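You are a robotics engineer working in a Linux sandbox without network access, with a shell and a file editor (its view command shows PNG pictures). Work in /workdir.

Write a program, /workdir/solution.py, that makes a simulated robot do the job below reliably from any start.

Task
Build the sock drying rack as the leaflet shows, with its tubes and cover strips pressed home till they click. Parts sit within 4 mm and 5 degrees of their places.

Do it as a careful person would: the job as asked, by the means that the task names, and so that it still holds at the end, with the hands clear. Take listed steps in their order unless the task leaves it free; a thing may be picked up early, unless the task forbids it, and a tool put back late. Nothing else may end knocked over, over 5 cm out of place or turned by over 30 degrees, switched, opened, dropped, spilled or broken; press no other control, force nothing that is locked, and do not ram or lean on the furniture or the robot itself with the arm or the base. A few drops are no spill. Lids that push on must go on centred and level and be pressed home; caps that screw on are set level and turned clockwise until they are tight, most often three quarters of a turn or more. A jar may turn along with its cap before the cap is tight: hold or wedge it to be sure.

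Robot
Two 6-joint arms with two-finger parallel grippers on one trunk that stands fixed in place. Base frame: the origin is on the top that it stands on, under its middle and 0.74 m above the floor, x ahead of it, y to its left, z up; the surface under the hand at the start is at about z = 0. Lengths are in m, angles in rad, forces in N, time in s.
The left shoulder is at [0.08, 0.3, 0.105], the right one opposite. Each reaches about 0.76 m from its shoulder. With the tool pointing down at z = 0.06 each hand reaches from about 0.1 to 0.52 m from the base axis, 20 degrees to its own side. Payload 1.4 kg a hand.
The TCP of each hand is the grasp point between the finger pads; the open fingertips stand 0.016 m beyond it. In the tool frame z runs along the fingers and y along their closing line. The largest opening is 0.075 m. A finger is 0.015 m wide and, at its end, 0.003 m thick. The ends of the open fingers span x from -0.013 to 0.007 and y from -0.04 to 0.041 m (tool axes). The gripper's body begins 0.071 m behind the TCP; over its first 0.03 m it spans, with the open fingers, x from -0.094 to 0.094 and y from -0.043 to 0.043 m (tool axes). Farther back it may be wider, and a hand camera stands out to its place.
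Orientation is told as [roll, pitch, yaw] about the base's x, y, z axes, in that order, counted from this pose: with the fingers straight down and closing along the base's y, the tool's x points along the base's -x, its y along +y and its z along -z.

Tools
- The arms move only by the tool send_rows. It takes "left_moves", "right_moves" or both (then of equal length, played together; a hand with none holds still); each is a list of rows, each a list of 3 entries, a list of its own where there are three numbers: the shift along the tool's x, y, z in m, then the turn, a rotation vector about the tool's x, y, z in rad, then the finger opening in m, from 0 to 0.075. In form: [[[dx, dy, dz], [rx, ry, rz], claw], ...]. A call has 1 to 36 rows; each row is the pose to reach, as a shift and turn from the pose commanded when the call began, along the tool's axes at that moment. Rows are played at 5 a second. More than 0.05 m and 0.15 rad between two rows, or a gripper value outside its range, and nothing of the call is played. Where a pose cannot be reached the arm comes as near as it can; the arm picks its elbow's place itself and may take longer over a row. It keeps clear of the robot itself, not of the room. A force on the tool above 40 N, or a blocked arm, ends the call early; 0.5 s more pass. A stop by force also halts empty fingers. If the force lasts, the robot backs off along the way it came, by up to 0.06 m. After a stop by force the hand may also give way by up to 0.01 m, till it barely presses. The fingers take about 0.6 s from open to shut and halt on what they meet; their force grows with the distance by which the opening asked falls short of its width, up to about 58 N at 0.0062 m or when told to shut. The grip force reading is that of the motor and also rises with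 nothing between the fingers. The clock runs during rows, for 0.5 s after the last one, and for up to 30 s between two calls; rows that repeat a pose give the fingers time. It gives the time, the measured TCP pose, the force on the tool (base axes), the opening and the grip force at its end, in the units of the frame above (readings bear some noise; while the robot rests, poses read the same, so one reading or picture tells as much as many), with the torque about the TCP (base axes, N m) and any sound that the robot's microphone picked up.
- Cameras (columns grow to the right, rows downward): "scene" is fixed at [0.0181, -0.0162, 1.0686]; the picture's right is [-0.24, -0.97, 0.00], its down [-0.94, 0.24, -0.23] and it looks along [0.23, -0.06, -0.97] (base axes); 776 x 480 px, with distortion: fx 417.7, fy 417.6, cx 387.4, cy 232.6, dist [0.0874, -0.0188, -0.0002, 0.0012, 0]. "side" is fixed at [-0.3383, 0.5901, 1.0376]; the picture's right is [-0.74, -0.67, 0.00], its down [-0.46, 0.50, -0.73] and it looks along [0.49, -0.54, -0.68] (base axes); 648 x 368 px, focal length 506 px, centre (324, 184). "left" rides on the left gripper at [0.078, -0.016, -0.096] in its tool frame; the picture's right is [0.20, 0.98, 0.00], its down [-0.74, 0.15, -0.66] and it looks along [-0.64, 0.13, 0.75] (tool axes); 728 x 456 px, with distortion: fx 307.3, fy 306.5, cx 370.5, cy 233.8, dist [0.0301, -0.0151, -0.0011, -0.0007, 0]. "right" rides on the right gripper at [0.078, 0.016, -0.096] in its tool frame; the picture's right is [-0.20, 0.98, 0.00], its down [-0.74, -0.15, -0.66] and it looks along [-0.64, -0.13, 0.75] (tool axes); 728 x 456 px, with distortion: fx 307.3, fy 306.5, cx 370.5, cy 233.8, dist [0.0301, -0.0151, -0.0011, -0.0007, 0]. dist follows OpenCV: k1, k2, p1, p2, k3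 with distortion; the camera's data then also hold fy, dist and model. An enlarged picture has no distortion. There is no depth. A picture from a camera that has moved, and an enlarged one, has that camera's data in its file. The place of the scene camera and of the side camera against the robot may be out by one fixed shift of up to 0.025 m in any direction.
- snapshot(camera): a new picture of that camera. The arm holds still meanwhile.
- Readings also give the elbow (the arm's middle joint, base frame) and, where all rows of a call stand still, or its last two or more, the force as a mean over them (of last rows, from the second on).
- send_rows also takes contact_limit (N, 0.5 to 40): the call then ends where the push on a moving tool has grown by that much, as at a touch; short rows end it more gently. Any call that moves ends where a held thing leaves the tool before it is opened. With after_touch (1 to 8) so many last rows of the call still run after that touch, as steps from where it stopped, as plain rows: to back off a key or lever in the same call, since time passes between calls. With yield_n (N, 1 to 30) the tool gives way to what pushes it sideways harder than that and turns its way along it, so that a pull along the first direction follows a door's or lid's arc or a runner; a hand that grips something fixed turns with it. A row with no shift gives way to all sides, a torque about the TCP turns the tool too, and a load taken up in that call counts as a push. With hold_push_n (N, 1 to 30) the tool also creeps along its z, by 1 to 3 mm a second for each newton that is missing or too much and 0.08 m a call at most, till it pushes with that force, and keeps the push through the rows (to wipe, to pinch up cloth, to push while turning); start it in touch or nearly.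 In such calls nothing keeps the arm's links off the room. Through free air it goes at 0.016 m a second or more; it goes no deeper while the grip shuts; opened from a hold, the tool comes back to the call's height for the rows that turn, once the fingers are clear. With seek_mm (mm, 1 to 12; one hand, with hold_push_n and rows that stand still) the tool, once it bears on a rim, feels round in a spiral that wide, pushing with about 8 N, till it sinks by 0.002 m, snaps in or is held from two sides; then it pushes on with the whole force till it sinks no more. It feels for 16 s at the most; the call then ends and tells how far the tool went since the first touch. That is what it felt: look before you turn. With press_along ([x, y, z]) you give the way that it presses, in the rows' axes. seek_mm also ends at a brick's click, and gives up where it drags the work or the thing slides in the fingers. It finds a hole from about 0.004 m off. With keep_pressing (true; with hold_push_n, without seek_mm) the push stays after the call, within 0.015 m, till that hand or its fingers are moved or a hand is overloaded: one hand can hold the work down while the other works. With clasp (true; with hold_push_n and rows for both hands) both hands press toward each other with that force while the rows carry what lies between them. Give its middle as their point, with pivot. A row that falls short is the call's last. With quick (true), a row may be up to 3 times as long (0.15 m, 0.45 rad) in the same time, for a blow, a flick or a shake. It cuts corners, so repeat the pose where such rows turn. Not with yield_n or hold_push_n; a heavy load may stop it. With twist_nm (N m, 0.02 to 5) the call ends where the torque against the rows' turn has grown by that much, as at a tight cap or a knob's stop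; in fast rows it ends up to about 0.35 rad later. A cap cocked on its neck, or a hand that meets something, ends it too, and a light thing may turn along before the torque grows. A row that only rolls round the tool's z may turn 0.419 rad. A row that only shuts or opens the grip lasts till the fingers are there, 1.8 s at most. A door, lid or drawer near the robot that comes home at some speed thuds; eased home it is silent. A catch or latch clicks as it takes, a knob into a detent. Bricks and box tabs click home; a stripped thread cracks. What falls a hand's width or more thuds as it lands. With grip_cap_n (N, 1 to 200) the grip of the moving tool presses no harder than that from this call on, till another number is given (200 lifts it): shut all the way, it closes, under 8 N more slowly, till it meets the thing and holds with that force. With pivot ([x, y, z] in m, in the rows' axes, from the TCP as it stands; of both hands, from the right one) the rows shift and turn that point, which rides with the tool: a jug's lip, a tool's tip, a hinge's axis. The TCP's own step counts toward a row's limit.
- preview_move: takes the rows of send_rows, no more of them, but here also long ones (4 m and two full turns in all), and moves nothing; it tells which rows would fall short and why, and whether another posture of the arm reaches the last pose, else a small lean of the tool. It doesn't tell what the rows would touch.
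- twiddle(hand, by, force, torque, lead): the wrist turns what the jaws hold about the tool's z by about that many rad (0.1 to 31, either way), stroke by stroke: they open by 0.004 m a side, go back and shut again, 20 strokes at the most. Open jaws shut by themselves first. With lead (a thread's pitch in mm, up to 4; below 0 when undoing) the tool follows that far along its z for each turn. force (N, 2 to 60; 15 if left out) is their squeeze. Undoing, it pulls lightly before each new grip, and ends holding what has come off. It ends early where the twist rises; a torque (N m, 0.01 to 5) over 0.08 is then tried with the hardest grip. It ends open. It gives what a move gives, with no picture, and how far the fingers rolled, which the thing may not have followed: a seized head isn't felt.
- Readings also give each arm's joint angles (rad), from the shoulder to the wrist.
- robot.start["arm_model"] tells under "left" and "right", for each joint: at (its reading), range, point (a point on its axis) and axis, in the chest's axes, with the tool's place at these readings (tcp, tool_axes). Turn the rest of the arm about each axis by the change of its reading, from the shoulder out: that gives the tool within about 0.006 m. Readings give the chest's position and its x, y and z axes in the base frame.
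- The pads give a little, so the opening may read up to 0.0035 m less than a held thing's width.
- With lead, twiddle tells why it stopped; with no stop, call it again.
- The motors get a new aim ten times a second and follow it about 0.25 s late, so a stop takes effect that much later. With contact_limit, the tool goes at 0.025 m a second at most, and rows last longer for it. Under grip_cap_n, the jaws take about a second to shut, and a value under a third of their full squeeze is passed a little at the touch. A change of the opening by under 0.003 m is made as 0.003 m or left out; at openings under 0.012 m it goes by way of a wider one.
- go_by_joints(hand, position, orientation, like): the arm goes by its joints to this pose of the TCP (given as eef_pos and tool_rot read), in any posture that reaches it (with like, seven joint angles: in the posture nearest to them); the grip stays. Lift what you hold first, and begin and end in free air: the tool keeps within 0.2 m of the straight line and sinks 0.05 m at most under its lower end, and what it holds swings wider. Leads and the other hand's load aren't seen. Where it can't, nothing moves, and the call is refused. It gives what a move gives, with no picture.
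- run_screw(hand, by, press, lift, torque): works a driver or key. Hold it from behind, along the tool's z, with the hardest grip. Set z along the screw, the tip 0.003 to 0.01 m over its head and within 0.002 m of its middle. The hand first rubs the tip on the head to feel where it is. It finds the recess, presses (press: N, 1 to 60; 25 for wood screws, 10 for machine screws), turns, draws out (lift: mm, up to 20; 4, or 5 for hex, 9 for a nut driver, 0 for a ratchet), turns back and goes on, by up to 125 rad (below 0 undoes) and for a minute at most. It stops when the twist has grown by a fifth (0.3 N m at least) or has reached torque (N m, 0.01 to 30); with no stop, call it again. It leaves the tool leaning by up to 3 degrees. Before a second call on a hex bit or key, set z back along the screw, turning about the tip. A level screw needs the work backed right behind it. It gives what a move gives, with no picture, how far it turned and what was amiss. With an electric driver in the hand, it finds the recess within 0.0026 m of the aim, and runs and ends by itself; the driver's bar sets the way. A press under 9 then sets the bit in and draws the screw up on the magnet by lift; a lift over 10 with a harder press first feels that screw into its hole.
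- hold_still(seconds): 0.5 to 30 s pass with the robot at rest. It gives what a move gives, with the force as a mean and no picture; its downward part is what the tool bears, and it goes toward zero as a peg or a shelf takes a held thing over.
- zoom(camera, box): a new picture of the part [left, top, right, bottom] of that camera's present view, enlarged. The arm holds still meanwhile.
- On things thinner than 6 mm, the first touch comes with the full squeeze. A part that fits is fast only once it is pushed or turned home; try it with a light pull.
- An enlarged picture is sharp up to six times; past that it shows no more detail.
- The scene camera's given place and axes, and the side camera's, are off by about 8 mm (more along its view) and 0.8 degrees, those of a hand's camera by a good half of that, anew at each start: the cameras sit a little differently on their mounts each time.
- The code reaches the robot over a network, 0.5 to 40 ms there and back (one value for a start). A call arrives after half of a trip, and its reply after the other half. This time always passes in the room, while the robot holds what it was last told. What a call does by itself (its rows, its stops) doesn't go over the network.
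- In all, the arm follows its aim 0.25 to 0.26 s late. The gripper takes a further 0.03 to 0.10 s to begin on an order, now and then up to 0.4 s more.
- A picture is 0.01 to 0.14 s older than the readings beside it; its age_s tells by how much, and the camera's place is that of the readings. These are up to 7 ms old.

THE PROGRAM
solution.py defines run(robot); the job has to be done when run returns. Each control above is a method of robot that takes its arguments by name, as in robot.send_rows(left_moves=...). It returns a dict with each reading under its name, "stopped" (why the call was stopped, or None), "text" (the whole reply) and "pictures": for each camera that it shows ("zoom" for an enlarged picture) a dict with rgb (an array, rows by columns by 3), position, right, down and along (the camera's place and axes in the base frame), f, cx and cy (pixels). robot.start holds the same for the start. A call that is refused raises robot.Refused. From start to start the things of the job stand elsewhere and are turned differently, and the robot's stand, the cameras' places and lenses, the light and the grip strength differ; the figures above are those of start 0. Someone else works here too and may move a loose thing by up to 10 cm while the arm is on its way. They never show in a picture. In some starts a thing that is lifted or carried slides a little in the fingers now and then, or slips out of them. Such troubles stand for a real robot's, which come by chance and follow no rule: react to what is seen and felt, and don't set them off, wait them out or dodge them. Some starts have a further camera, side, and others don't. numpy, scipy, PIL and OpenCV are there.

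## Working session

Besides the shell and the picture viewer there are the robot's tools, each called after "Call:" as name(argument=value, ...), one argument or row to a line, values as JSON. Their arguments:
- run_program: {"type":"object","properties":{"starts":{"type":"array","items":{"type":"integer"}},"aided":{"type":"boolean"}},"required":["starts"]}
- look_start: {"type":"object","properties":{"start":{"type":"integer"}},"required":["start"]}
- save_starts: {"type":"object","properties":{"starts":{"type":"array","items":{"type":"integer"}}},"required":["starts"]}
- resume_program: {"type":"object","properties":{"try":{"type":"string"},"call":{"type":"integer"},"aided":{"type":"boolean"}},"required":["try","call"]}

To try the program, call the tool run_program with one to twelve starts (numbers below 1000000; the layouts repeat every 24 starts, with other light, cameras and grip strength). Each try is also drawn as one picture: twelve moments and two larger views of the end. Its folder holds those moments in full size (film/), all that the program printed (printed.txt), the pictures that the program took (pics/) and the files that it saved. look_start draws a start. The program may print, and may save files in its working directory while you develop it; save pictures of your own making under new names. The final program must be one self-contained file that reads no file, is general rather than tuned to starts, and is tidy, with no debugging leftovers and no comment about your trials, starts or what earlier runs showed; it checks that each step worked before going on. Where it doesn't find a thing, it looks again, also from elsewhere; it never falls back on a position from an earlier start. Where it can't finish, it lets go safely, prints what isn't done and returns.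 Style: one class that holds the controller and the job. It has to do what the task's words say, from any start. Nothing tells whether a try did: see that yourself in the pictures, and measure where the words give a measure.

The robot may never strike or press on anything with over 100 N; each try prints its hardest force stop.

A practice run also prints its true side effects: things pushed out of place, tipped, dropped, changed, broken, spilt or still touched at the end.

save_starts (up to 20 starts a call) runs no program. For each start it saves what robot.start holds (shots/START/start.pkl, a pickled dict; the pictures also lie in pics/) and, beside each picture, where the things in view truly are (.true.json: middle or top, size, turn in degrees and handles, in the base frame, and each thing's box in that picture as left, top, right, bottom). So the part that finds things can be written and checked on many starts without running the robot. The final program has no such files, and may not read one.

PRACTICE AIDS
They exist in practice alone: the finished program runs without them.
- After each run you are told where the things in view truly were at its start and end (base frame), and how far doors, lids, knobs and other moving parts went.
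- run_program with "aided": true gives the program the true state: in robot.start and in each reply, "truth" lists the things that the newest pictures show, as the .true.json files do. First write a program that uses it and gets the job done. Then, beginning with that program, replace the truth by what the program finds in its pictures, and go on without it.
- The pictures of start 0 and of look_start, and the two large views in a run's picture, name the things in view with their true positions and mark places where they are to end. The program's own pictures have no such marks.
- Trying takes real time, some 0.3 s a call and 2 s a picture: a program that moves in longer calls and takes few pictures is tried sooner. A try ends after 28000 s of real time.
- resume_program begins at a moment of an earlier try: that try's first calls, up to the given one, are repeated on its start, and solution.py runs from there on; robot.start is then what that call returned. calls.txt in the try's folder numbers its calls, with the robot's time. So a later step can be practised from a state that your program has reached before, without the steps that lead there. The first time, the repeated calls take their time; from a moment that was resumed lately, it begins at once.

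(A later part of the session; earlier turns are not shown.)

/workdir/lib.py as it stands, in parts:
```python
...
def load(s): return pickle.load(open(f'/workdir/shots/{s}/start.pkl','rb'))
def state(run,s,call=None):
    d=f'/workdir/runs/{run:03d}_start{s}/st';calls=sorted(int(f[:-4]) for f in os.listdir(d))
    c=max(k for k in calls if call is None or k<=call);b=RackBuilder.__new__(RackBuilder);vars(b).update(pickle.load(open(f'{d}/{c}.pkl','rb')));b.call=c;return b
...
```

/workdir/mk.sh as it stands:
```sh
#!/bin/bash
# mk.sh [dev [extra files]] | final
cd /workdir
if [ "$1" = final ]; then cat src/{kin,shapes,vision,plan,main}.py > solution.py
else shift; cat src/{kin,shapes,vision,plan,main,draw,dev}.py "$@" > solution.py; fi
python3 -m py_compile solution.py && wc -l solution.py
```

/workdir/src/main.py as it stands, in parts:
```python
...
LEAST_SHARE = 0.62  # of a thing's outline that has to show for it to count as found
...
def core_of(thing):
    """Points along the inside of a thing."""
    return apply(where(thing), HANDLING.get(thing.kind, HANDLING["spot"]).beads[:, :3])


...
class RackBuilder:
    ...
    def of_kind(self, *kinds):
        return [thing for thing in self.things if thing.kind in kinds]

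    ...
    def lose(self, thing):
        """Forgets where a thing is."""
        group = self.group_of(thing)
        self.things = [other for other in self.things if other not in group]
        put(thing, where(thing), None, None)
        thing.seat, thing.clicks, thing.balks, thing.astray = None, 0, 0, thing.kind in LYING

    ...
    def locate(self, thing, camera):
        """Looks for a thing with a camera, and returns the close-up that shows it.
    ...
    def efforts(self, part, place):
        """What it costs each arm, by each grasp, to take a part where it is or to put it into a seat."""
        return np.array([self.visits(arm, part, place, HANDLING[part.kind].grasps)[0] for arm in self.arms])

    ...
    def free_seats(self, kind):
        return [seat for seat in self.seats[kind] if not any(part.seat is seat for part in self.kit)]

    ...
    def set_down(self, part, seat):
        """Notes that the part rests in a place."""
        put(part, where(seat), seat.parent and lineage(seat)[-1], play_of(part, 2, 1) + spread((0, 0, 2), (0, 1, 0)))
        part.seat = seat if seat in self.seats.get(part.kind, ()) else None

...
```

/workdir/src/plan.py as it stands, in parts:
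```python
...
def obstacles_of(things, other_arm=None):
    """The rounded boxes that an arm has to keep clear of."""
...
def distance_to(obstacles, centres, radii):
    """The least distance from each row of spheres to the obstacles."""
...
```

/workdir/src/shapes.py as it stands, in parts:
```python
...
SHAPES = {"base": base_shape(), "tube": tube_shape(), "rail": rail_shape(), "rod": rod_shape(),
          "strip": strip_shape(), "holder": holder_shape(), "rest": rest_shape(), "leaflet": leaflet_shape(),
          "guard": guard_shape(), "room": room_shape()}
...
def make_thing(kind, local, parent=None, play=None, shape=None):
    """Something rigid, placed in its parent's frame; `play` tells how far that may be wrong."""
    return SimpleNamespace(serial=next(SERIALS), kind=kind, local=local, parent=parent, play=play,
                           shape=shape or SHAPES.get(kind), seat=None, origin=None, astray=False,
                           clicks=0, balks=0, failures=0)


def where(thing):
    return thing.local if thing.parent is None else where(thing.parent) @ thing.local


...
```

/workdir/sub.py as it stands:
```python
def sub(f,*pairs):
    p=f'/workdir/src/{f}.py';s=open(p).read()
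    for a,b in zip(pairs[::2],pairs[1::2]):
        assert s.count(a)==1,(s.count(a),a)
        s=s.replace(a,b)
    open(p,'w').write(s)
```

```bash
cd /workdir && cat src/vision.py
```

```text
# ---------------------------------------------------------------- seeing

def ramp(x, low, high):
    return np.clip((x - low) / (high - low), 0, 1)


def table_colour(picture):
    """The colour that the wooden top has in this camera."""
    pixels = picture["rgb"][::4, ::4].reshape(-1, 3) + 1.0
    red, warm = np.log(pixels[:, 0] / pixels[:, 1]), np.log(pixels[:, 1] / pixels[:, 2])
    wooden = (red > 0.12) & (red < 0.48) & (warm > 0.2) & (warm < 0.65)
    pixels = pixels[wooden] if wooden.sum() > 50 else pixels
    return np.median(pixels[pixels[:, 1] >= np.percentile(pixels[:, 1], 40)], 0)


def likeness(rgb, colour):
    """How much pixels, given relative to the table's colour, look like a material (0 to 1)."""
    log = np.log(np.maximum(rgb, 1e-3))
    green, warm, light = log[..., 1] - log[..., 0], log[..., 1] - log[..., 2], log[..., 1]
    if colour == TEAL:
        return ramp(green + 0.5 * warm, 0.16, 0.34) * ramp(green, 0.15, 0.25)
    if colour == YELLOW:
        return ramp(warm + 0.4 * light, 0.18, 0.36) * ramp(warm, 0.05, 0.15) * ramp(green, -0.4, -0.3)
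    if colour == WHITE:
        lit = ramp(light - 1.5 * warm, 0.25, 0.55) * ramp(warm, 0.02, -0.08)
        return np.maximum(lit, 0.5 * ramp(green - warm, 0.2, 0.35) * ramp(light, -0.6, -0.3)) * ramp(green, 0.45, 0.35)
    if colour == WOOD:
        return ramp(light + 3 * green, -0.4, -0.7) * ramp(green, 0.05, -0.03) * ramp(green, -0.55, -0.4)
    if colour == DARK:
        return ramp(light, -0.3, -0.55) * ramp(green, 0.5, 0.35)
    if colour == GREY:
        return ramp(green - warm, 0.22, 0.4) * ramp(light, 0.35, 0.15)
    plain = 1 - np.maximum(likeness(rgb, TEAL), likeness(rgb, YELLOW))
    return plain * ramp(green - warm, 0.03, 0.15) * ramp(light, -1, -0.6) if colour == PALE else plain


def make_view(picture, camera):
    """A picture, prepared for fitting, with the camera (a thing) that took it."""
    rgb = cv2.GaussianBlur(picture["rgb"].astype(np.float32), (0, 0), 0.8)
    return SimpleNamespace(camera=camera, rgb=(rgb + 8) / (np.float32(camera.table) + 8),
                           size=np.array(rgb.shape[1::-1]), centre=np.array([picture["cx"], picture["cy"]]),
                           focal=np.array([picture["f"], picture.get("fy", picture["f"])]),
                           lens=np.asarray(picture.get("dist", np.zeros(5)), float))


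def changes(view, former):
    """A fixed camera's view with what differs from a former one painted grey, and the rest like the bare table."""
    changed = ramp(np.linalg.norm(np.log(view.rgb / former.rgb), axis=2, keepdims=True), 0.05, 0.3)
    return SimpleNamespace(**{**vars(view), "rgb": 1 + changed * np.float32((-0.2, 0, 0.2))})


def project(view, points):
    """Pixels and depths of world points."""
    local = apply(inv(where(view.camera)), points)
    depth = local[..., 2]
    x, y = np.moveaxis(local[..., :2], -1, 0) / np.maximum(depth, 1e-3)
    k1, k2, p1, p2, k3 = view.lens
    r2 = np.minimum(x * x + y * y, 2.5)
    gain = 1 + r2 * (k1 + r2 * (k2 + r2 * k3)) + 2 * np.clip(p1 * y + p2 * x, -0.01, 0.01)
    return np.stack([x * gain + p2 * r2, y * gain + p1 * r2], -1) * view.focal + view.centre, depth


def in_picture(view, pixels, depth):
    return (depth > 0.02) & np.all((pixels > 3) & (pixels < view.size - 4), axis=-1)


def colours_at(view, pixels):
    return cv2.remap(view.rgb, pixels.astype(np.float32), None, cv2.INTER_LINEAR, borderMode=cv2.BORDER_REPLICATE)


def cast(things, eye, targets):
    """Distance to, and colour of, what the rays from the eye through the targets meet first."""
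    rays = unit(targets - eye)
    reach, colour = np.full(len(rays), np.inf), np.full(len(rays), UNSEEN)
    for thing in things:
        T = where(thing)
        local_eye, local_rays = apply(inv(T), eye), rays @ T[:3, :3]
        for solid in thing.shape.solids:
            way = solid.centre - local_eye
            outside = way @ way - solid.radius ** 2
            near = np.flatnonzero(local_rays @ way > (np.sqrt(outside) if outside > 0 else -np.inf))
            if len(near):
                slope = local_rays[near] @ solid.planes[:, :3].T
                slope[np.abs(slope) < 1e-9] = 1e-9
                cut = -(solid.planes @ np.r_[local_eye, 1]) / slope
                entry, leave = np.where(slope < 0, cut, -np.inf).max(1), np.where(slope > 0, cut, np.inf).min(1)
                first = (entry > 0) & (entry < leave) & (entry < reach[near])
                reach[near[first]], colour[near[first]] = entry[first], solid.colour
    return reach, colour


def keep_samples(group, which):
    for name in ("points", "tangents", "across", "colours", "outline"):
        setattr(group, name, getattr(group, name)[which])
    return group


def edges_in_picture(view, thing):
    """The group of a thing's edge samples that fall into a view, in the thing's frame."""
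    rows = thing.shape.edges
    points, tangents, radii = rows[:, :3], rows[:, 3:6], rows[:, 6:7]
    eye = apply(inv(where(thing)), where(view.camera)[:3, 3])
    across = unit(np.cross(tangents, points - eye))
    toward = np.cross(tangents, across)
    lean = np.clip(np.abs(radii) / np.maximum(np.sum((eye - points) * toward, 1, keepdims=True), 1e-6), 0, 1)
    points = points + radii * np.sqrt(1 - lean ** 2) * across + np.abs(radii) * lean * toward
    group = SimpleNamespace(view=view, thing=thing, points=points, tangents=tangents, across=across,
                            colours=rows[:, 7].astype(int), outline=np.zeros(len(rows), bool))
    return keep_samples(group, in_picture(view, *project(view, apply(where(thing), points))))


def visible_edges(view, things, occluders):
    """Groups of edge samples that nothing hides; `outline` marks those that border another colour."""
    eye = where(view.camera)[:3, 3]
    groups = [g for g in (edges_in_picture(view, thing) for thing in things) if len(g.points)]
    if not groups:
        return []
    targets = []
    for g in groups:
        T = where(g.thing)
        gap = np.maximum(0.0008, 1.5 * np.linalg.norm(apply(T, g.points) - eye, axis=1) / view.focal[0])[:, None]
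        targets.append(np.stack([apply(T, g.points + k * gap * g.across) for k in (0, -1, 1)], 1))
    cuts = np.cumsum([len(t) for t in targets])[:-1]
    hits = [np.split(column.reshape(-1, 3), cuts) for column in cast(occluders, eye, np.vstack(targets).reshape(-1, 3))]
    for g, target, reach, colour in zip(groups, targets, *hits):
        ahead = np.linalg.norm(target[:, :1] - eye, axis=2) - reach
        own = colour[:, 1:] == g.colours[:, None]
        hidden = (ahead[:, 0] > 0.0015) | np.any(~own & (ahead[:, 1:] > 0.004), axis=1)
        g.outline = own[:, 0] != own[:, 1]
        g.across = np.where(own[:, :1], g.across, -g.across)
        keep_samples(g, ~hidden & own.any(1))
    return [g for g in groups if len(g.points)]


def locate_samples(g):
    """Projects a group's samples; their normals point out of the thing."""
    g.world = apply(where(g.thing), g.points)
    steps = apply(where(g.thing), g.points + 1e-4 * np.array([g.tangents, g.across]))
    g.pixels, depth = project(g.view, g.world)
    g.depth = np.maximum(depth, 0.01)
    tangent, outward = project(g.view, steps)[0] - g.pixels
    normals = unit(tangent)[:, ::-1] * [1, -1]
    g.normals = normals * np.where(np.sum(normals * outward, 1) < 0, -1, 1)[:, None]
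    g.noise = np.hypot(0.4, 0.00015 * g.view.focal[0] / g.depth)


def sample_slopes(g, free):
    """Pixels by which each sample moves along its normal per small motion of each free thing."""
    camera = where(g.view.camera)
    local = apply(inv(camera), g.world)
    slope = np.c_[g.normals, -np.sum(g.normals * local[:, :2], 1) / g.depth]
    slope = slope * (g.view.focal[0] / g.depth)[:, None] @ camera[:3, :3].T
    J = np.zeros((len(local), 6 * len(free)))
    seen, seeing = lineage(g.thing), lineage(g.view.camera)
    for i, thing in enumerate(free):
        sign = (thing in seen) - (thing in seeing)
        if sign:
            T = where(thing)
            J[:, 6 * i:6 * i + 6] = sign * np.c_[slope @ T[:3, :3], np.cross(g.world - T[:3, 3], slope) @ T[:3, :3]]
    return J


def match_samples(g, reach):
    """Finds each sample's edge in the picture, within `reach` pixels along its normal."""
    step = np.maximum(reach / 11, 0.7)[:, None]
    offsets = np.arange(-14, 15) * step
    rgb = colours_at(g.view, g.pixels[:, None] + offsets[..., None] * g.normals[:, None])
    change = np.linalg.norm(rgb[:, 2:] - rgb[:, :-2], axis=2)
    before, peak, after = change[:, 1:-3], change[:, 2:-2], change[:, 3:-1]
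    contrast = peak / (0.3 + rgb[:, 3:-3].mean(2))
    like = np.ones(offsets.shape)
    colours = np.where((g.colours == WHITE) & (g.world[:, 2] > 0.1), PALE, g.colours)  # shaded, before the leaflet
    for colour in np.unique(colours):
        like[colours == colour] = likeness(rgb[colours == colour], colour)
    inner, outer = like[:, :-6], like[:, 6:]
    distinct = ~np.isin(colours, (STEEL, PALE))[:, None]
    fitting = np.where(g.outline[:, None], inner * (1 - 0.9 * distinct * outer), np.maximum(inner, outer))
    offsets = offsets[:, 3:-3]
    score = fitting * contrast / (contrast + 0.08) * (contrast > 0.035) * (peak >= before) * (peak > after)
    score *= np.exp(-0.7 * (offsets / reach[:, None]) ** 2) * (np.abs(offsets) <= reach[:, None])
    best = np.arange(len(score)), score.argmax(1)
    bend = np.minimum(before[best] - 2 * peak[best] + after[best], -1e-6)
    g.miss = offsets[best] + np.clip(0.5 * (before[best] - after[best]) / bend, -0.5, 0.5) * step[:, 0]
    g.found = score[best] > 0.12


def fit_edges(views, things, free, occluders, rounds=9):
    """Moves the free things, within their play, till the edges of `things` match the views."""
    priors = np.array([thing.local for thing in free])
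    play = np.concatenate([thing.play for thing in free])
    for k, share in enumerate(np.r_[np.geomspace(2.5, 0.1, rounds - 2), 0, 0]):
        if k % 3 == 0 or k == rounds - 2:
            groups = [g for view in views for g in visible_edges(view, things, occluders)]
        rows = [np.zeros((0, len(play) + 1))]
        for g in groups:
            locate_samples(g)
            J = sample_slopes(g, free)
            doubt = np.minimum(share * np.linalg.norm(J * play, axis=1), 90)
            match_samples(g, np.maximum(doubt, 6 * g.noise))
            close = doubt * g.depth / g.view.focal[0] < 0.002
            noise = np.hypot(g.noise, doubt / 6) * np.where(g.outline, 1, 1.5)
            rows.append((np.c_[J, g.miss] / noise[:, None])[g.found & (g.outline | close)])
        rows = np.vstack(rows)
        J, miss = rows[:, :-1], rows[:, -1]
        drift = twist(inv(priors) @ np.array([thing.local for thing in free])).ravel()
        step = np.zeros(len(play))
        for _ in range(5):
            weight = 0.2 / (1 + ((miss - J @ step) / 2.5) ** 2) ** 2
            information = (J.T * weight) @ J + np.diag(play ** -2.0)
            step = np.linalg.solve(information, J.T @ (weight * miss) - drift / play ** 2)
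        for thing, motion in zip(free, step.reshape(-1, 6)):
            thing.local = thing.local @ untwist(motion)
    return SimpleNamespace(views=views, groups=groups, free=free, covariance=inv(information))


def support(fit, things, camera=None):
    """The share of the things' outline, or of all their edges, that the pictures bear out,
    and the count of the outline's samples."""
    groups = [g for g in fit.groups if g.thing in things and (camera is None or camera is g.view.camera)]
    found, outline = np.hstack([np.zeros((2, 0), bool)] + [(g.found, g.outline) for g in groups])
    return max(hits.sum() / max(len(hits), 1) for hits in (found, found[outline])), outline.sum()


def agreement(fit, thing):
    """How many of a thing's samples lie right on an edge in the pictures, less some for the outline that is missing."""
    return sum(np.sum(g.found & (np.abs(g.miss) < 3 * g.noise)) - 0.3 * np.sum(g.outline & ~g.found)
               for g in fit.groups if g.thing is thing)


def covariance_of(fit, thing):
    i = 6 * fit.free.index(thing)
    return fit.covariance[i:i + 6, i:i + 6]


def depths_at(view, things, cell=4):
    """A function that gives the depth of the nearest of the things at and around any pixels."""
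    pixels = np.float32(np.mgrid[:view.size[0]:cell, :view.size[1]:cell].T + cell / 2)
    rays = cv2.undistortPoints(((pixels - view.centre) / view.focal).reshape(-1, 1, 2), np.eye(3), view.lens)
    rays, camera = np.c_[rays[:, 0], np.ones(len(rays))], where(view.camera)
    depth = cast(things, camera[:3, 3], apply(camera, rays))[0] / np.linalg.norm(rays, axis=1)
    depth = cv2.erode(np.minimum(depth, 9).reshape(pixels.shape[:2]), np.ones((3, 3))).T
    return lambda at: depth[tuple(np.moveaxis(np.clip(at, 0, view.size - 1).astype(int) // cell, -1, 0))]


def align(views, things, mover, occluders, step, x=0, y=0, z=0, pitch=0, yaw=0):
    """Gives `mover` that motion, out to so many millimetres and degrees, which lays the most of the things'
    outline on borders of their colour. Tells whether any was clearly better than none."""
    steps = spread(step, 0.6 * step)
    counts = np.round(spread((x, y, z), (0, pitch, yaw)) / steps)
    grid = np.stack(np.meshgrid(*[np.arange(-count, count + 1) for count in counts]), -1).reshape(-1, 6) * steps
    moves = where(mover) @ untwist(grid) @ inv(where(mover))
    lengthwise = not counts[1:].any()
    score = -2.5 * grid.any(1) - np.linalg.norm(grid / spread(20, 10), axis=1)
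    for view in views:
        ahead = depths_at(view, [thing for thing in occluders if thing not in things])
        for g in (g for g in visible_edges(view, things, things) if g.outline.any()):
            keep_samples(g, g.outline | lengthwise)
            sides = apply(where(g.thing), np.vstack([g.points + side * steps[0] * g.across for side in (-0.8, 0.8)]))
            pixels, depth = project(view, sides @ moves[:, :3, :3].transpose(0, 2, 1) + moves[:, None, :3, 3])
            shown = in_picture(view, pixels, depth) & (depth < ahead(pixels) + 0.004)
            inner, outer = np.split(colours_at(view, pixels), 2, axis=1)
            contrast = np.sum((inner - outer) ** 2, 2) / (0.3 + (inner + outer).mean(2) / 2) ** 2
            like = np.maximum(likeness(inner, g.colours[0]), likeness(outer, g.colours[0]) * ~g.outline)
            evidence = like * contrast / (contrast + 0.02) - np.where(g.outline, 0.25, 0.1)
            idle = lengthwise & (np.abs(g.tangents @ (inv(where(g.thing)) @ where(mover))[:3, 0]) > 0.99)
            score += evidence * shown[:, :len(g.points)] @ np.where(idle, 0.2, 1)
    mover.local = mover.local @ untwist(grid[score.argmax()])
    return grid[score.argmax()].any()


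UNKNOWN = 0.3  # the likeness that a hidden spot is taken to have
MAP_STEP = 0.0025
MAP_X, MAP_Y = np.arange(-0.12, 0.8, MAP_STEP), np.arange(-1.05, 1.05, MAP_STEP)


def top_map(view, height, screens=()):
    """The picture as seen from straight above on a level plane, and which cells it shows past the screens."""
    x, y = np.meshgrid(MAP_X, MAP_Y, indexing="ij")
    pixels, depth = project(view, np.stack([x, y, np.full_like(x, height)], -1))
    return colours_at(view, pixels), in_picture(view, pixels, depth) & (depths_at(view, screens)(pixels) > depth + 0.1)


def table_like(rgb):
    return (np.abs(np.diff(np.log(rgb), axis=2)).max(2) < 0.14) & (rgb[..., 1] > 0.4)


def is_bare(view, points):
    """Whether the table shows, with nothing on it, around each of the points."""
    rgb, covered = top_map(view, 0)
    bare = cv2.erode(np.uint8(covered & table_like(rgb)), np.ones((13, 13), np.uint8))
    return bare[np.searchsorted(MAP_X, points[..., 0]), np.searchsorted(MAP_Y, points[..., 1])] > 0


def match_bars(view, screens, colour, height, length, width, rows=(0,)):
    """Yields the likeliest places (x, y, heading) for parallel bars of one colour lying level."""
    rgb, covered = top_map(view, height, screens)
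    wood = np.float32(covered & table_like(rgb))
    light = cv2.blur(wood * rgb[..., 1] + 0.02, (71, 71)) / cv2.blur(wood + 0.02, (71, 71))
    like = np.float32((likeness(rgb / light[..., None], colour) - UNKNOWN) * covered)
    half = int(np.hypot(length / 2, width / 2 + max(rows)) / MAP_STEP) + 6
    dx, dy = np.mgrid[-half:half + 1, -half:half + 1] * MAP_STEP
    best, headings = np.full(like.shape, -1, np.float32), np.zeros(like.shape)
    for heading in np.radians(np.arange(0, 180, 3.0)):
        u, v = dx * np.cos(heading) + dy * np.sin(heading), dy * np.cos(heading) - dx * np.sin(heading)
        beside = np.min([np.abs(v - row) for row in rows], 0) - width / 2
        beyond = np.abs(u) - length / 2
        out = np.maximum(beside, beyond)
        inside = ramp(out, 0.001, -0.001)
        border = ramp(out, 0.001, 0.004) * (out < 0.012) * np.where(beside < 0, 4, 1)
        score = cv2.filter2D(like, -1, np.float32(inside / inside.sum() - border / border.sum()),
                             borderType=cv2.BORDER_CONSTANT)
        headings[score > best] = heading
        best = np.maximum(best, score)
    for _ in range(12):
        i, j = np.unravel_index(best.argmax(), best.shape)
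        if best[i, j] < 0.22:
            break
        yield MAP_X[i], MAP_Y[j], headings[i, j]
        dx, dy, heading = MAP_X[:, None] - MAP_X[i], MAP_Y - MAP_Y[j], headings[i, j]
        best[(np.abs(dx * np.cos(heading) + dy * np.sin(heading)) < 0.7 * length)
             & (np.abs(dy * np.cos(heading) - dx * np.sin(heading)) < 0.8 * width + 0.006)] = -1


def match_posts(view, screens):
    """Yields the likeliest places (x, y) for a tube that stands on end."""
    score = np.mean([likeness(top_map(view, z)[0], GREY) for z in np.linspace(0.005, TUBE_LENGTH, 12)], 0)
    score = (cv2.blur(score, (5, 5)) - cv2.blur(score, (31, 31))) * top_map(view, 0, screens)[1]
    for _ in range(12):
        i, j = np.unravel_index(score.argmax(), score.shape)
        if score[i, j] < 0.45:
            break
        yield MAP_X[i], MAP_Y[j]
        score[np.hypot(MAP_X[:, None] - MAP_X[i], MAP_Y - MAP_Y[j]) < 0.04] = 0


def leaflet_pose(view, base_centre):
    """Where the leaflet stands behind the base: a wide pale patch with bare wood in front of it and beside it."""
    rgb, covered = top_map(view, 0.01)
    pale = np.float32(np.where(covered, np.maximum(likeness(rgb, GREY), likeness(rgb, WHITE)), 0.5))
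    behind, beside = np.mgrid[-24:25, -100:101] * MAP_STEP
    inside = (behind >= 0) & (np.abs(beside) < 0.215)
    around = (behind > -0.025) & ~inside
    score = cv2.filter2D(pale, -1, np.float32(inside / inside.sum() - around / around.sum()))
    score[(MAP_X[:, None] < base_centre[0] + 0.1) | (np.abs(MAP_Y - base_centre[1]) > 0.3)] = -1
    i, j = np.unravel_index(score.argmax(), score.shape)
    return shifted((MAP_X[i] - 0.015, MAP_Y[j], 0)) @ turned(2, -np.pi / 2)
```

```bash
cd /workdir && grep -n -i -B1 -A8 "leaflet" src/shapes.py | head -60; cat > t70.py <<'E'
from lib import *
np.set_printoptions(precision=1,suppress=True)
D='/workdir/runs/059_start9000/pics/'
def P(n):
    return dict(json.load(open(D+n+'.json')),rgb=cv2.imread(D+n+'.png')[...,::-1])
def go(scene,zooms,misses=0):
    b=state(60,9000,669);S=P(scene);Z=[P(f'{n}_zoom') for n in zooms]
    def mid(z): k=S['f']/z['f'];return np.array([S['cx']+(388-z['cx'])*k,S['cy']+(240-z['cy'])*k])
    class R:
        Refused=KeyError
        def snapshot(r,camera): return dict(text='',pictures={'scene':S})
        def zoom(r,camera,box):
            m=np.reshape(box,(2,2)).mean(0);z=min(Z,key=lambda z:np.linalg.norm(mid(z)-m));print('   zoom off',np.linalg.norm(mid(z)-m).round(),end=' ');return dict(text='',pictures={'zoom':z})
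    for t in b.kit: t.shape=SHAPES[t.kind]
    b.robot=R();s=[t for t in b.of_kind('strip') if not t.seat][0];b.part=s;s.origin=make_thing('seat',s.local,s.parent)
    print('leaflet',where(b.of_kind('leaflet')[0])[:3,3]*1000)
    f=b.try_out
    def g(t,c,fr):
        r=f(t,c,fr);d=distance_to(obstacles_of(b.of_kind('leaflet')),core_of(t)[:,None],0);print('try',round(r[0],3),where(t)[:3,3]*1000,'inside leaflet',(d<0.001).mean().round(2));return r
    b.try_out=g
    for k in range(misses+1):
        b.lose(s);b.snapshot(b.scene);v=b.locate(s,b.scene);print('located',bool(v),where(s)[:3,3]*1000,'effort',v and b.efforts(s,s).min())
        b.in_vain.append(core_of(s).mean(0))
go('772_scene',range(773,783),1)
go('785_scene',range(786,796))
E
python3 t70.py
```

```text
151-
152:def leaflet_shape():
153:    """The leaflet leans back from its lower edge, which lies along x; its back is toward +y."""
154-    return make_shape(sum((bulk((-0.22, 0.5 * z, 0), (0.22, 0.2, z + 0.045)) for z in np.arange(0, 0.26, 0.045)), []))
155-
156-
157-def body_shape(eye_level):
158-    """The arms' feet and the camera's pole. A camera that sits on the pole, instead of above it, looks past it."""
159-    pieces = bulk((-0.012, 0, 0), (-0.012, 0, 1.5), 0.035) + bulk((-0.012, 0, 0), (-0.012, 0, 0.02), 0.055)
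160-    pieces += hull(corners_of((-0.03, -0.02, 0), (0.01, 0.02, POLE_HEIGHT if eye_level > POLE_HEIGHT else 0.1)))
161-    for x, y, z in ARM_FOOT.values():
--
204-SHAPES = {"base": base_shape(), "tube": tube_shape(), "rail": rail_shape(), "rod": rod_shape(),
205:          "strip": strip_shape(), "holder": holder_shape(), "rest": rest_shape(), "leaflet": leaflet_shape(),
206-          "guard": guard_shape(), "room": room_shape()}
207-SERIALS = itertools.count()
208-
209-
210-def make_thing(kind, local, parent=None, play=None, shape=None):
211-    """Something rigid, placed in its parent's frame; `play` tells how far that may be wrong."""
212-    return SimpleNamespace(serial=next(SERIALS), kind=kind, local=local, parent=parent, play=play,
213-                           shape=shape or SHAPES.get(kind), seat=None, origin=None, astray=False,
--
255-def make_seats(base):
256:    """The places of all parts on the base, in the leaflet's order."""
257-    across = turned(2, np.pi / 2)
258-    poses = {"tube": [shifted((x, y, TRAY_FLOOR)) for x, y in SOCKETS],
259-             "rail": [shifted((x, 0, RAIL_LEVEL)) @ across for x in (-SOCKET_X, SOCKET_X)],
260-             "rod": [shifted((0, y, RAIL_LEVEL + RAIL_NOTCH + ROD_R)) for y in NOTCHES],
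261-             "strip": [shifted((x, 0, RAIL_LEVEL + RAIL_TOP)) @ across for x in (-SOCKET_X, SOCKET_X)]}
262-    return {kind: [make_thing("seat", pose, base) for pose in poses[kind]] for kind in poses}
263-
264-
leaflet [522.5 -42.5   0. ]
   zoom off 1.0 try 0.996 [ 193.9 -183.   188.8] inside leaflet 0.0
   zoom off 3.0 try 0 [ 125.2 -427.3   -0. ] inside leaflet 0.0
   zoom off 0.0 try 0.981 [ 264.  -181.9   16. ] inside leaflet 0.0
   zoom off 0.0 try 0.982 [ 271.7 -188.9   22.5] inside leaflet 0.0
   zoom off 1.0 try 0.379 [259.5 -72.4  15.8] inside leaflet 0.0
   zoom off 1.0 try 0.361 [265.3 -69.5  25.8] inside leaflet 0.0
   zoom off 1.0 try 0.42 [ 556.7 -109.7    0. ] inside leaflet 0.69
   zoom off 1.0 try 0.635 [ 548.8 -111.9   10. ] inside leaflet 0.62
   zoom off 0.0 try 0.993 [ 194.  -183.1  188.9] inside leaflet 0.0
   zoom off 0.0 try 0.506 [ 196.8 -182.5  205.7] inside leaflet 0.0
located True [ 193.9 -183.   188.8] effort 0.0017512943119034107
   zoom off 1.0 try 0.808 [ 193.9 -183.   188.8] inside leaflet 0.0
   zoom off 3.0 try 0 [ 125.2 -427.3   -0. ] inside leaflet 0.0
   zoom off 0.0 try 0.981 [ 264.  -181.9   16. ] inside leaflet 0.0
   zoom off 0.0 try 0.982 [ 261.8 -189.1   22.5] inside leaflet 0.0
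   zoom off 1.0 try 0.389 [259.5 -72.4  15.8] inside leaflet 0.0
   zoom off 1.0 try 0.361 [255.5 -70.3  25.8] inside leaflet 0.0
   zoom off 1.0 try 0.42 [ 556.7 -109.7    0. ] inside leaflet 0.69
   zoom off 1.0 try 0.635 [ 548.8 -111.9   10. ] inside leaflet 0.62
   zoom off 0.0 try 0.806 [ 194.  -183.1  188.9] inside leaflet 0.0
   zoom off 0.0 try 0.506 [ 187.  -182.8  205.7] inside leaflet 0.0
located True [ 261.8 -189.1   22.5] effort inf
leaflet [522.5 -42.5   0. ]
   zoom off 1.0 try 0.996 [ 193.9 -183.   188.8] inside leaflet 0.0
   zoom off 3.0 try 0 [ 125.2 -427.4   -0. ] inside leaflet 0.0
   zoom off 0.0 try 0.981 [ 264.  -181.9   16. ] inside leaflet 0.0
   zoom off 0.0 try 0.982 [ 271.7 -188.9   22.5] inside leaflet 0.0
   zoom off 1.0 try 0.389 [259.4 -72.4  15.9] inside leaflet 0.0
   zoom off 1.0 try 0.361 [265.3 -69.5  25.8] inside leaflet 0.0
   zoom off 1.0 try 0.42 [ 556.5 -109.7    0. ] inside leaflet 0.69
   zoom off 1.0 try 0.645 [ 557.  -111.1   10. ] inside leaflet 0.69
   zoom off 0.0 try 0.985 [ 194.  -183.1  188.9] inside leaflet 0.0
   zoom off 0.0 try 0.506 [ 196.6 -182.4  205.7] inside leaflet 0.0
located True [ 193.9 -183.   188.8] effort 0.0017536421007170728
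```

```bash
cd /workdir && python3 - <<'E'
s=open('t70.py').read()
s=s.replace("    b.robot=R();","    d=[t for t in b.of_kind('strip') if t.seat][0];c=d.clicks;b.set_down(d,b.free_seats('strip')[0]);d.clicks=c;print('seated',where(d)[:3,3]*1000)\n    b.robot=R();")
open('t70.py','w').write(s)
E
python3 t70.py
```

```text
seated [ 195.  -183.5  188.8]
leaflet [522.5 -42.5   0. ]
   zoom off 1.0 try 0.0 [ 418.6 -173.5  188.9] inside leaflet 0.0
   zoom off 3.0 try 0 [ 125.2 -427.3   -0. ] inside leaflet 0.0
   zoom off 0.0 try 0 [ 263.8 -189.8   12.3] inside leaflet 0.0
   zoom off 0.0 try 0 [ 268.8 -190.5   22.3] inside leaflet 0.0
   zoom off 1.0 try 0 [256.6 -72.4  15.9] inside leaflet 0.0
   zoom off 1.0 try 0 [262.1 -72.6  25.9] inside leaflet 0.0
   zoom off 1.0 try 0.445 [ 556.9 -109.7    0. ] inside leaflet 0.69
   zoom off 1.0 try 0.636 [ 548.8 -111.9   10. ] inside leaflet 0.62
   zoom off 0.0 try 0 [ 190.1 -182.8  199. ] inside leaflet 0.0
   zoom off 0.0 try 0 [ 194.1 -182.3  209.4] inside leaflet 0.0
located True [ 548.8 -111.9   10. ] effort inf
   zoom off 1.0 try 0.0 [ 418.6 -173.5  188.9] inside leaflet 0.0
   zoom off 3.0 try 0 [ 125.2 -427.3   -0. ] inside leaflet 0.0
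   zoom off 0.0 try 0 [ 263.8 -189.8   12.3] inside leaflet 0.0
   zoom off 0.0 try 0 [ 259.  -190.8   22.3] inside leaflet 0.0
   zoom off 1.0 try 0 [256.6 -72.4  15.9] inside leaflet 0.0
   zoom off 1.0 try 0 [250.3 -73.8  25.8] inside leaflet 0.0
   zoom off 1.0 try 0.445 [ 556.9 -109.7    0. ] inside leaflet 0.69
   zoom off 1.0 try 0.628 [ 548.8 -111.9   10. ] inside leaflet 0.62
   zoom off 0.0 try 0 [ 190.1 -182.8  199. ] inside leaflet 0.0
   zoom off 0.0 try 0 [ 184.8 -182.7  209.4] inside leaflet 0.0
located True [ 548.8 -111.9   10. ] effort inf
seated [ 195.  -183.5  188.8]
leaflet [522.5 -42.5   0. ]
   zoom off 1.0 try 0.0 [ 418.6 -173.5  188.9] inside leaflet 0.0
   zoom off 3.0 try 0 [ 125.2 -427.4   -0. ] inside leaflet 0.0
   zoom off 0.0 try 0 [ 263.8 -189.8   12.3] inside leaflet 0.0
   zoom off 0.0 try 0 [ 268.8 -190.5   22.3] inside leaflet 0.0
   zoom off 1.0 try 0 [256.5 -72.4  15.9] inside leaflet 0.0
   zoom off 1.0 try 0 [262.1 -72.6  25.9] inside leaflet 0.0
   zoom off 1.0 try 0.434 [ 556.6 -109.7    0. ] inside leaflet 0.69
   zoom off 1.0 try 0.636 [ 548.8 -111.9   10. ] inside leaflet 0.62
   zoom off 0.0 try 0 [ 190.1 -182.8  199. ] inside leaflet 0.0
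   zoom off 0.0 try 0 [ 194.1 -182.3  209.4] inside leaflet 0.0
located True [ 548.8 -111.9   10. ] effort inf
```

```bash
cd /workdir && grep -c -E "TROUBLE.*(fingers missed|no hand can)" runs/05[3-8]*/log.txt runs/04*/log.txt | grep -v ":0" ; echo; grep -h -E "TROUBLE.*(fingers missed|no hand can)" runs/0[3-5]*/log.txt | sed 's/.*RuntimeError: //; s/ IN.*//' | sort | uniq -c; echo; grep -h "locate .* True" -B0 runs/04*/log.txt runs/05[3-8]*/log.txt | wc -l
PYTHONPATH=. python3 - <<'E'
from sub import sub
sub('main','''        in_body = thing.astray and distance_to(obstacles_of([self.body]), core[None], 0)[0] < 0.001
        misses = sum(np.linalg.norm(core.mean(0) - spot) < 0.015 for spot in self.in_vain)
        if count < 40 or known or in_body:
            return 0, None
        if vague and not thing.astray:
            return min(share, LEAST_SHARE), None
        return min(share, LEAST_SHARE + (share - LEAST_SHARE) / 2 ** misses), view
''','''        misses = sum(np.linalg.norm(core.mean(0) - spot) < 0.015 for spot in self.in_vain)
        if count < 40 or known or (thing.astray and self.is_impossible(core)):
            return 0, None
        if vague and not thing.astray:
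            return min(share, LEAST_SHARE), None
        return share * 0.9 ** misses, view

    def is_impossible(self, core):
        """Whether a part would lie within the robot, or within the leaflet, whose drawings look much like it."""
        body, leaflet = (obstacles_of([self.body] + others) for others in ([], self.of_kind("leaflet")))
        in_body, in_leaflet = (distance_to(solid, core[:, None], 0) < 0.001 for solid in (body, leaflet))
        return in_body.any() or in_leaflet.mean() > 0.3
''')
E
python3 t70.py | grep -v "try 0 \|try 0.0"
```

```text
runs/056_start1/log.txt:2
runs/057_start13/log.txt:1
runs/057_start14/log.txt:1
runs/047_start10/log.txt:5
runs/047_start2060/log.txt:10
runs/048_start10/log.txt:2
runs/048_start2060/log.txt:1
runs/048_start5/log.txt:2
runs/049_start10/log.txt:11

      4 the fingers missed the rail
      4 the fingers missed the strip
     31 the fingers missed the tube

1071
seated [ 195.  -183.5  188.8]
leaflet [522.5 -42.5   0. ]
located False [ 118.5 -424.9   -0. ] effort None
located False [ 118.5 -424.9   -0. ] effort None
seated [ 195.  -183.5  188.8]
leaflet [522.5 -42.5   0. ]
located False [ 118.5 -424.9   -0. ] effort None
```

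```bash
cd /workdir && python3 - <<'E'
import glob,re,numpy as np
rows=[]
for f in glob.glob('runs/0[3-6]*/log.txt'):
    tries=[]
    for l in open(f):
        m=re.match(r'\[(\d+) \d+s\] +try (\w+) ([\d.]+) \[(.*)\]',l)
        if m: tries.append((int(m[1]),m[2],float(m[3]),np.array(m[4].split(),float)))
        m=re.match(r'\[(\d+) \d+s\] +locate (\w+) (\w+)',l)
        if m:
            if m[3]=='False' and tries:
                t=max(tries,key=lambda t:t[2])
                if t[2]>0.45: rows.append((t[2],f,t[0],t[1],t[3]))
            tries=[]
rows=[r for r in rows if r[2]<60]
for r in sorted(rows,key=lambda r:-r[0])[:60]:
    if r[0]!=0.62: print(r)
print(sum(r[0]==0.62 for r in rows),'vague')
# accepted at the first survey but far from the truth
for f in glob.glob('runs/0[3-6]*/log.txt'):
    for l in open(f):
        m=re.match(r'\[(\d+) \d+s\] +locate (strip|rail) True .*est-true \[(.*)\]',l)
        if m and int(m[1])<60 and np.linalg.norm(np.array(m[3].split(),float))>45: print(f,l.strip())
E
```

```text
0 vague
runs/057_start0/log.txt [16 20s] locate strip True strip true [ 118. -434.    5.] tilt 0 est-true [46.7  5.8 -0. ]
runs/030_start600/log.txt [14 20s] locate strip True strip true [ 118. -434.    5.] tilt 0 est-true [ 56.1 -11.7  -0. ]
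```

```bash
cd /workdir && PYTHONPATH=. python3 - <<'E'
from sub import sub
sub('main','''        body, leaflet = (obstacles_of([self.body] + others) for others in ([], self.of_kind("leaflet")))
        in_body, in_leaflet = (distance_to(solid, core[:, None], 0) < 0.001 for solid in (body, leaflet))
        return in_body.any() or in_leaflet.mean() > 0.3
''','''        def share_within(thing):
            return np.mean(distance_to(obstacles_of([thing]), core[:, None], 0) < 0.001)

        return share_within(self.body) > 0 or any(share_within(leaflet) > 0.3 for leaflet in self.of_kind("leaflet"))
''')
E
python3 t70.py | grep located; ls -t exp | head -20; for f in exp/drop*.py; do echo "## $f"; cat $f; done | head -80; python3 - <<'E'
import json,glob,numpy as np
for s in range(24):
    f=glob.glob(f'/workdir/shots/{s}/pics/*scene.true.json')
    if not f: print(s,'-');continue
    T=json.load(open(f[0]));T=T if isinstance(T,list) else T.get('things',T)
    print(s,[(t['name'][:5],np.round(t.get('centre',t.get('middle')),2)[:2].tolist()) for t in T if t['name'] in('cover strip','notched rail') and t.get('centre',t.get('middle'))[0]<0.19])
E
```

```text
located False [ 118.5 -424.9   -0. ] effort None
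located False [ 118.5 -424.9   -0. ] effort None
located False [ 118.5 -424.9   -0. ] effort None
flip2.py
flip.py
jam.py
tubes.py
probe2.py
drop.py
pres.pkl
w1047.pkl
w1046.pkl
w1045.pkl
w1044.pkl
w1043.pkl
w1042.pkl
w1041.pkl
w1040.pkl
w1039.pkl
w1038.pkl
w1037.pkl
w1036.pkl
w1035.pkl
## exp/drop.py
# dev only: lets go of parts on purpose, to practise the recovery
_S=int(re.search(r'start(\d+)',os.getcwd())[1]);_R=np.random.default_rng(_S)
PLAN={'tube':[[2],[],[3],[]][_S%4],'rail':[[],[1],[],[2]][_S%4],'rod':[[3],[5],[1],[6]][_S%4],'strip':[[1],[2],[2],[1]][_S%4]}
DEV.seen={};DEV.due=None
if _S//100!=5: PLAN={k:[] for k in PLAN}
if _S//100==6: PLAN={'tube':[],'rod':[],'rail':[1+_S%2],'strip':[1+_S//2%2]}
def _note(s,r,a,p,g):
    L=DEV.seen.setdefault(p.kind,[])
    if p.serial not in L:
        L.append(p.serial)
        if len(L) in PLAN[p.kind]: DEV.due=_R.choice(['glide','glide','travel'] if _S<600 else ['glide','travel','travel'])
wrap('take_hold',_note)
_play=RackBuilder.play
def _dropping(s,a,ps,opening=None):
    if a.load and DEV.due==sys._getframe(1).f_code.co_name:
        DEV.due=None;ps=list(ps)[:max(1,int(len(ps)*_R.uniform(*((.5,1) if _S<600 or sys._getframe(1).f_code.co_name=='glide' else (.1,.9)))))];_play(s,a,ps);say('!! DROP',a.load.kind,mid(a.load)*1000)
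        _play(s,a,[ps[-1]]*3,HANDLING[a.load.kind].widths[0]+.012);return _play(s,a,[ps[-1]]*3,0)
    return _play(s,a,ps,opening)
RackBuilder.play=_dropping
0 [('cover', [0.12, -0.43])]
1 [('cover', [0.14, -0.06])]
2 [('cover', [0.08, -0.15])]
3 [('cover', [0.14, -0.52])]
4 [('cover', [0.08, -0.04])]
5 [('cover', [0.13, -0.5])]
6 [('cover', [0.14, -0.27])]
7 [('cover', [0.12, -0.04])]
8 [('cover', [0.09, -0.03])]
9 [('cover', [0.16, -0.34])]
10 [('notch', [0.06, -0.65]), ('cover', [0.12, -0.62])]
11 [('cover', [0.1, -0.54])]
12 [('cover', [0.18, -0.61]), ('cover', [0.03, -0.51])]
13 [('notch', [0.11, -0.01])]
14 [('notch', [0.07, -0.58]), ('cover', [0.19, -0.67])]
15 [('notch', [0.04, -0.55]), ('cover', [0.16, -0.67])]
16 [('cover', [0.07, -0.15])]
17 [('cover', [0.16, -0.18])]
18 [('cover', [0.11, -0.69])]
19 [('cover', [0.11, -0.49])]
20 [('cover', [0.15, -0.32])]
21 [('cover', [0.09, 0.0])]
22 [('cover', [0.05, -0.1])]
23 [('notch', [0.13, 0.04]), ('cover', [0.16, -0.23])]
```

```bash
cd /workdir && sed -e "s/^if _S\/\/100==6:.*/PLAN={'tube':[],'rod':[],'rail':[1+_S%2],'strip':[1,2]}/" -e "s/DEV.due=_R.choice(.*/DEV.due='glide'/" exp/drop.py > exp/slip.py && grep -n "PLAN=\|DEV.due=" exp/slip.py | cut -c1-150; ./mk.sh dev exp/slip.py; cp -r src old/src_061
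```

```text
3:PLAN={'tube':[[2],[],[3],[]][_S%4],'rail':[[],[1],[],[2]][_S%4],'rod':[[3],[5],[1],[6]][_S%4],'strip':[[1],[2],[2],[1]][_S%4]}
4:DEV.seen={};DEV.due=None
5:if _S//100!=5: PLAN={k:[] for k in PLAN}
6:PLAN={'tube':[],'rod':[],'rail':[1+_S%2],'strip':[1,2]}
11:        if len(L) in PLAN[p.kind]: DEV.due='glide'
15:    if a.load and DEV.due==sys._getframe(1).f_code.co_name:
16:        DEV.due=None;ps=list(ps)[:max(1,int(len(ps)*_R.uniform(*((.5,1) if _S<600 or sys._getframe(1).f_code.co_name=='glide' else (.1,.9)))))];_pl
2210 solution.py
```

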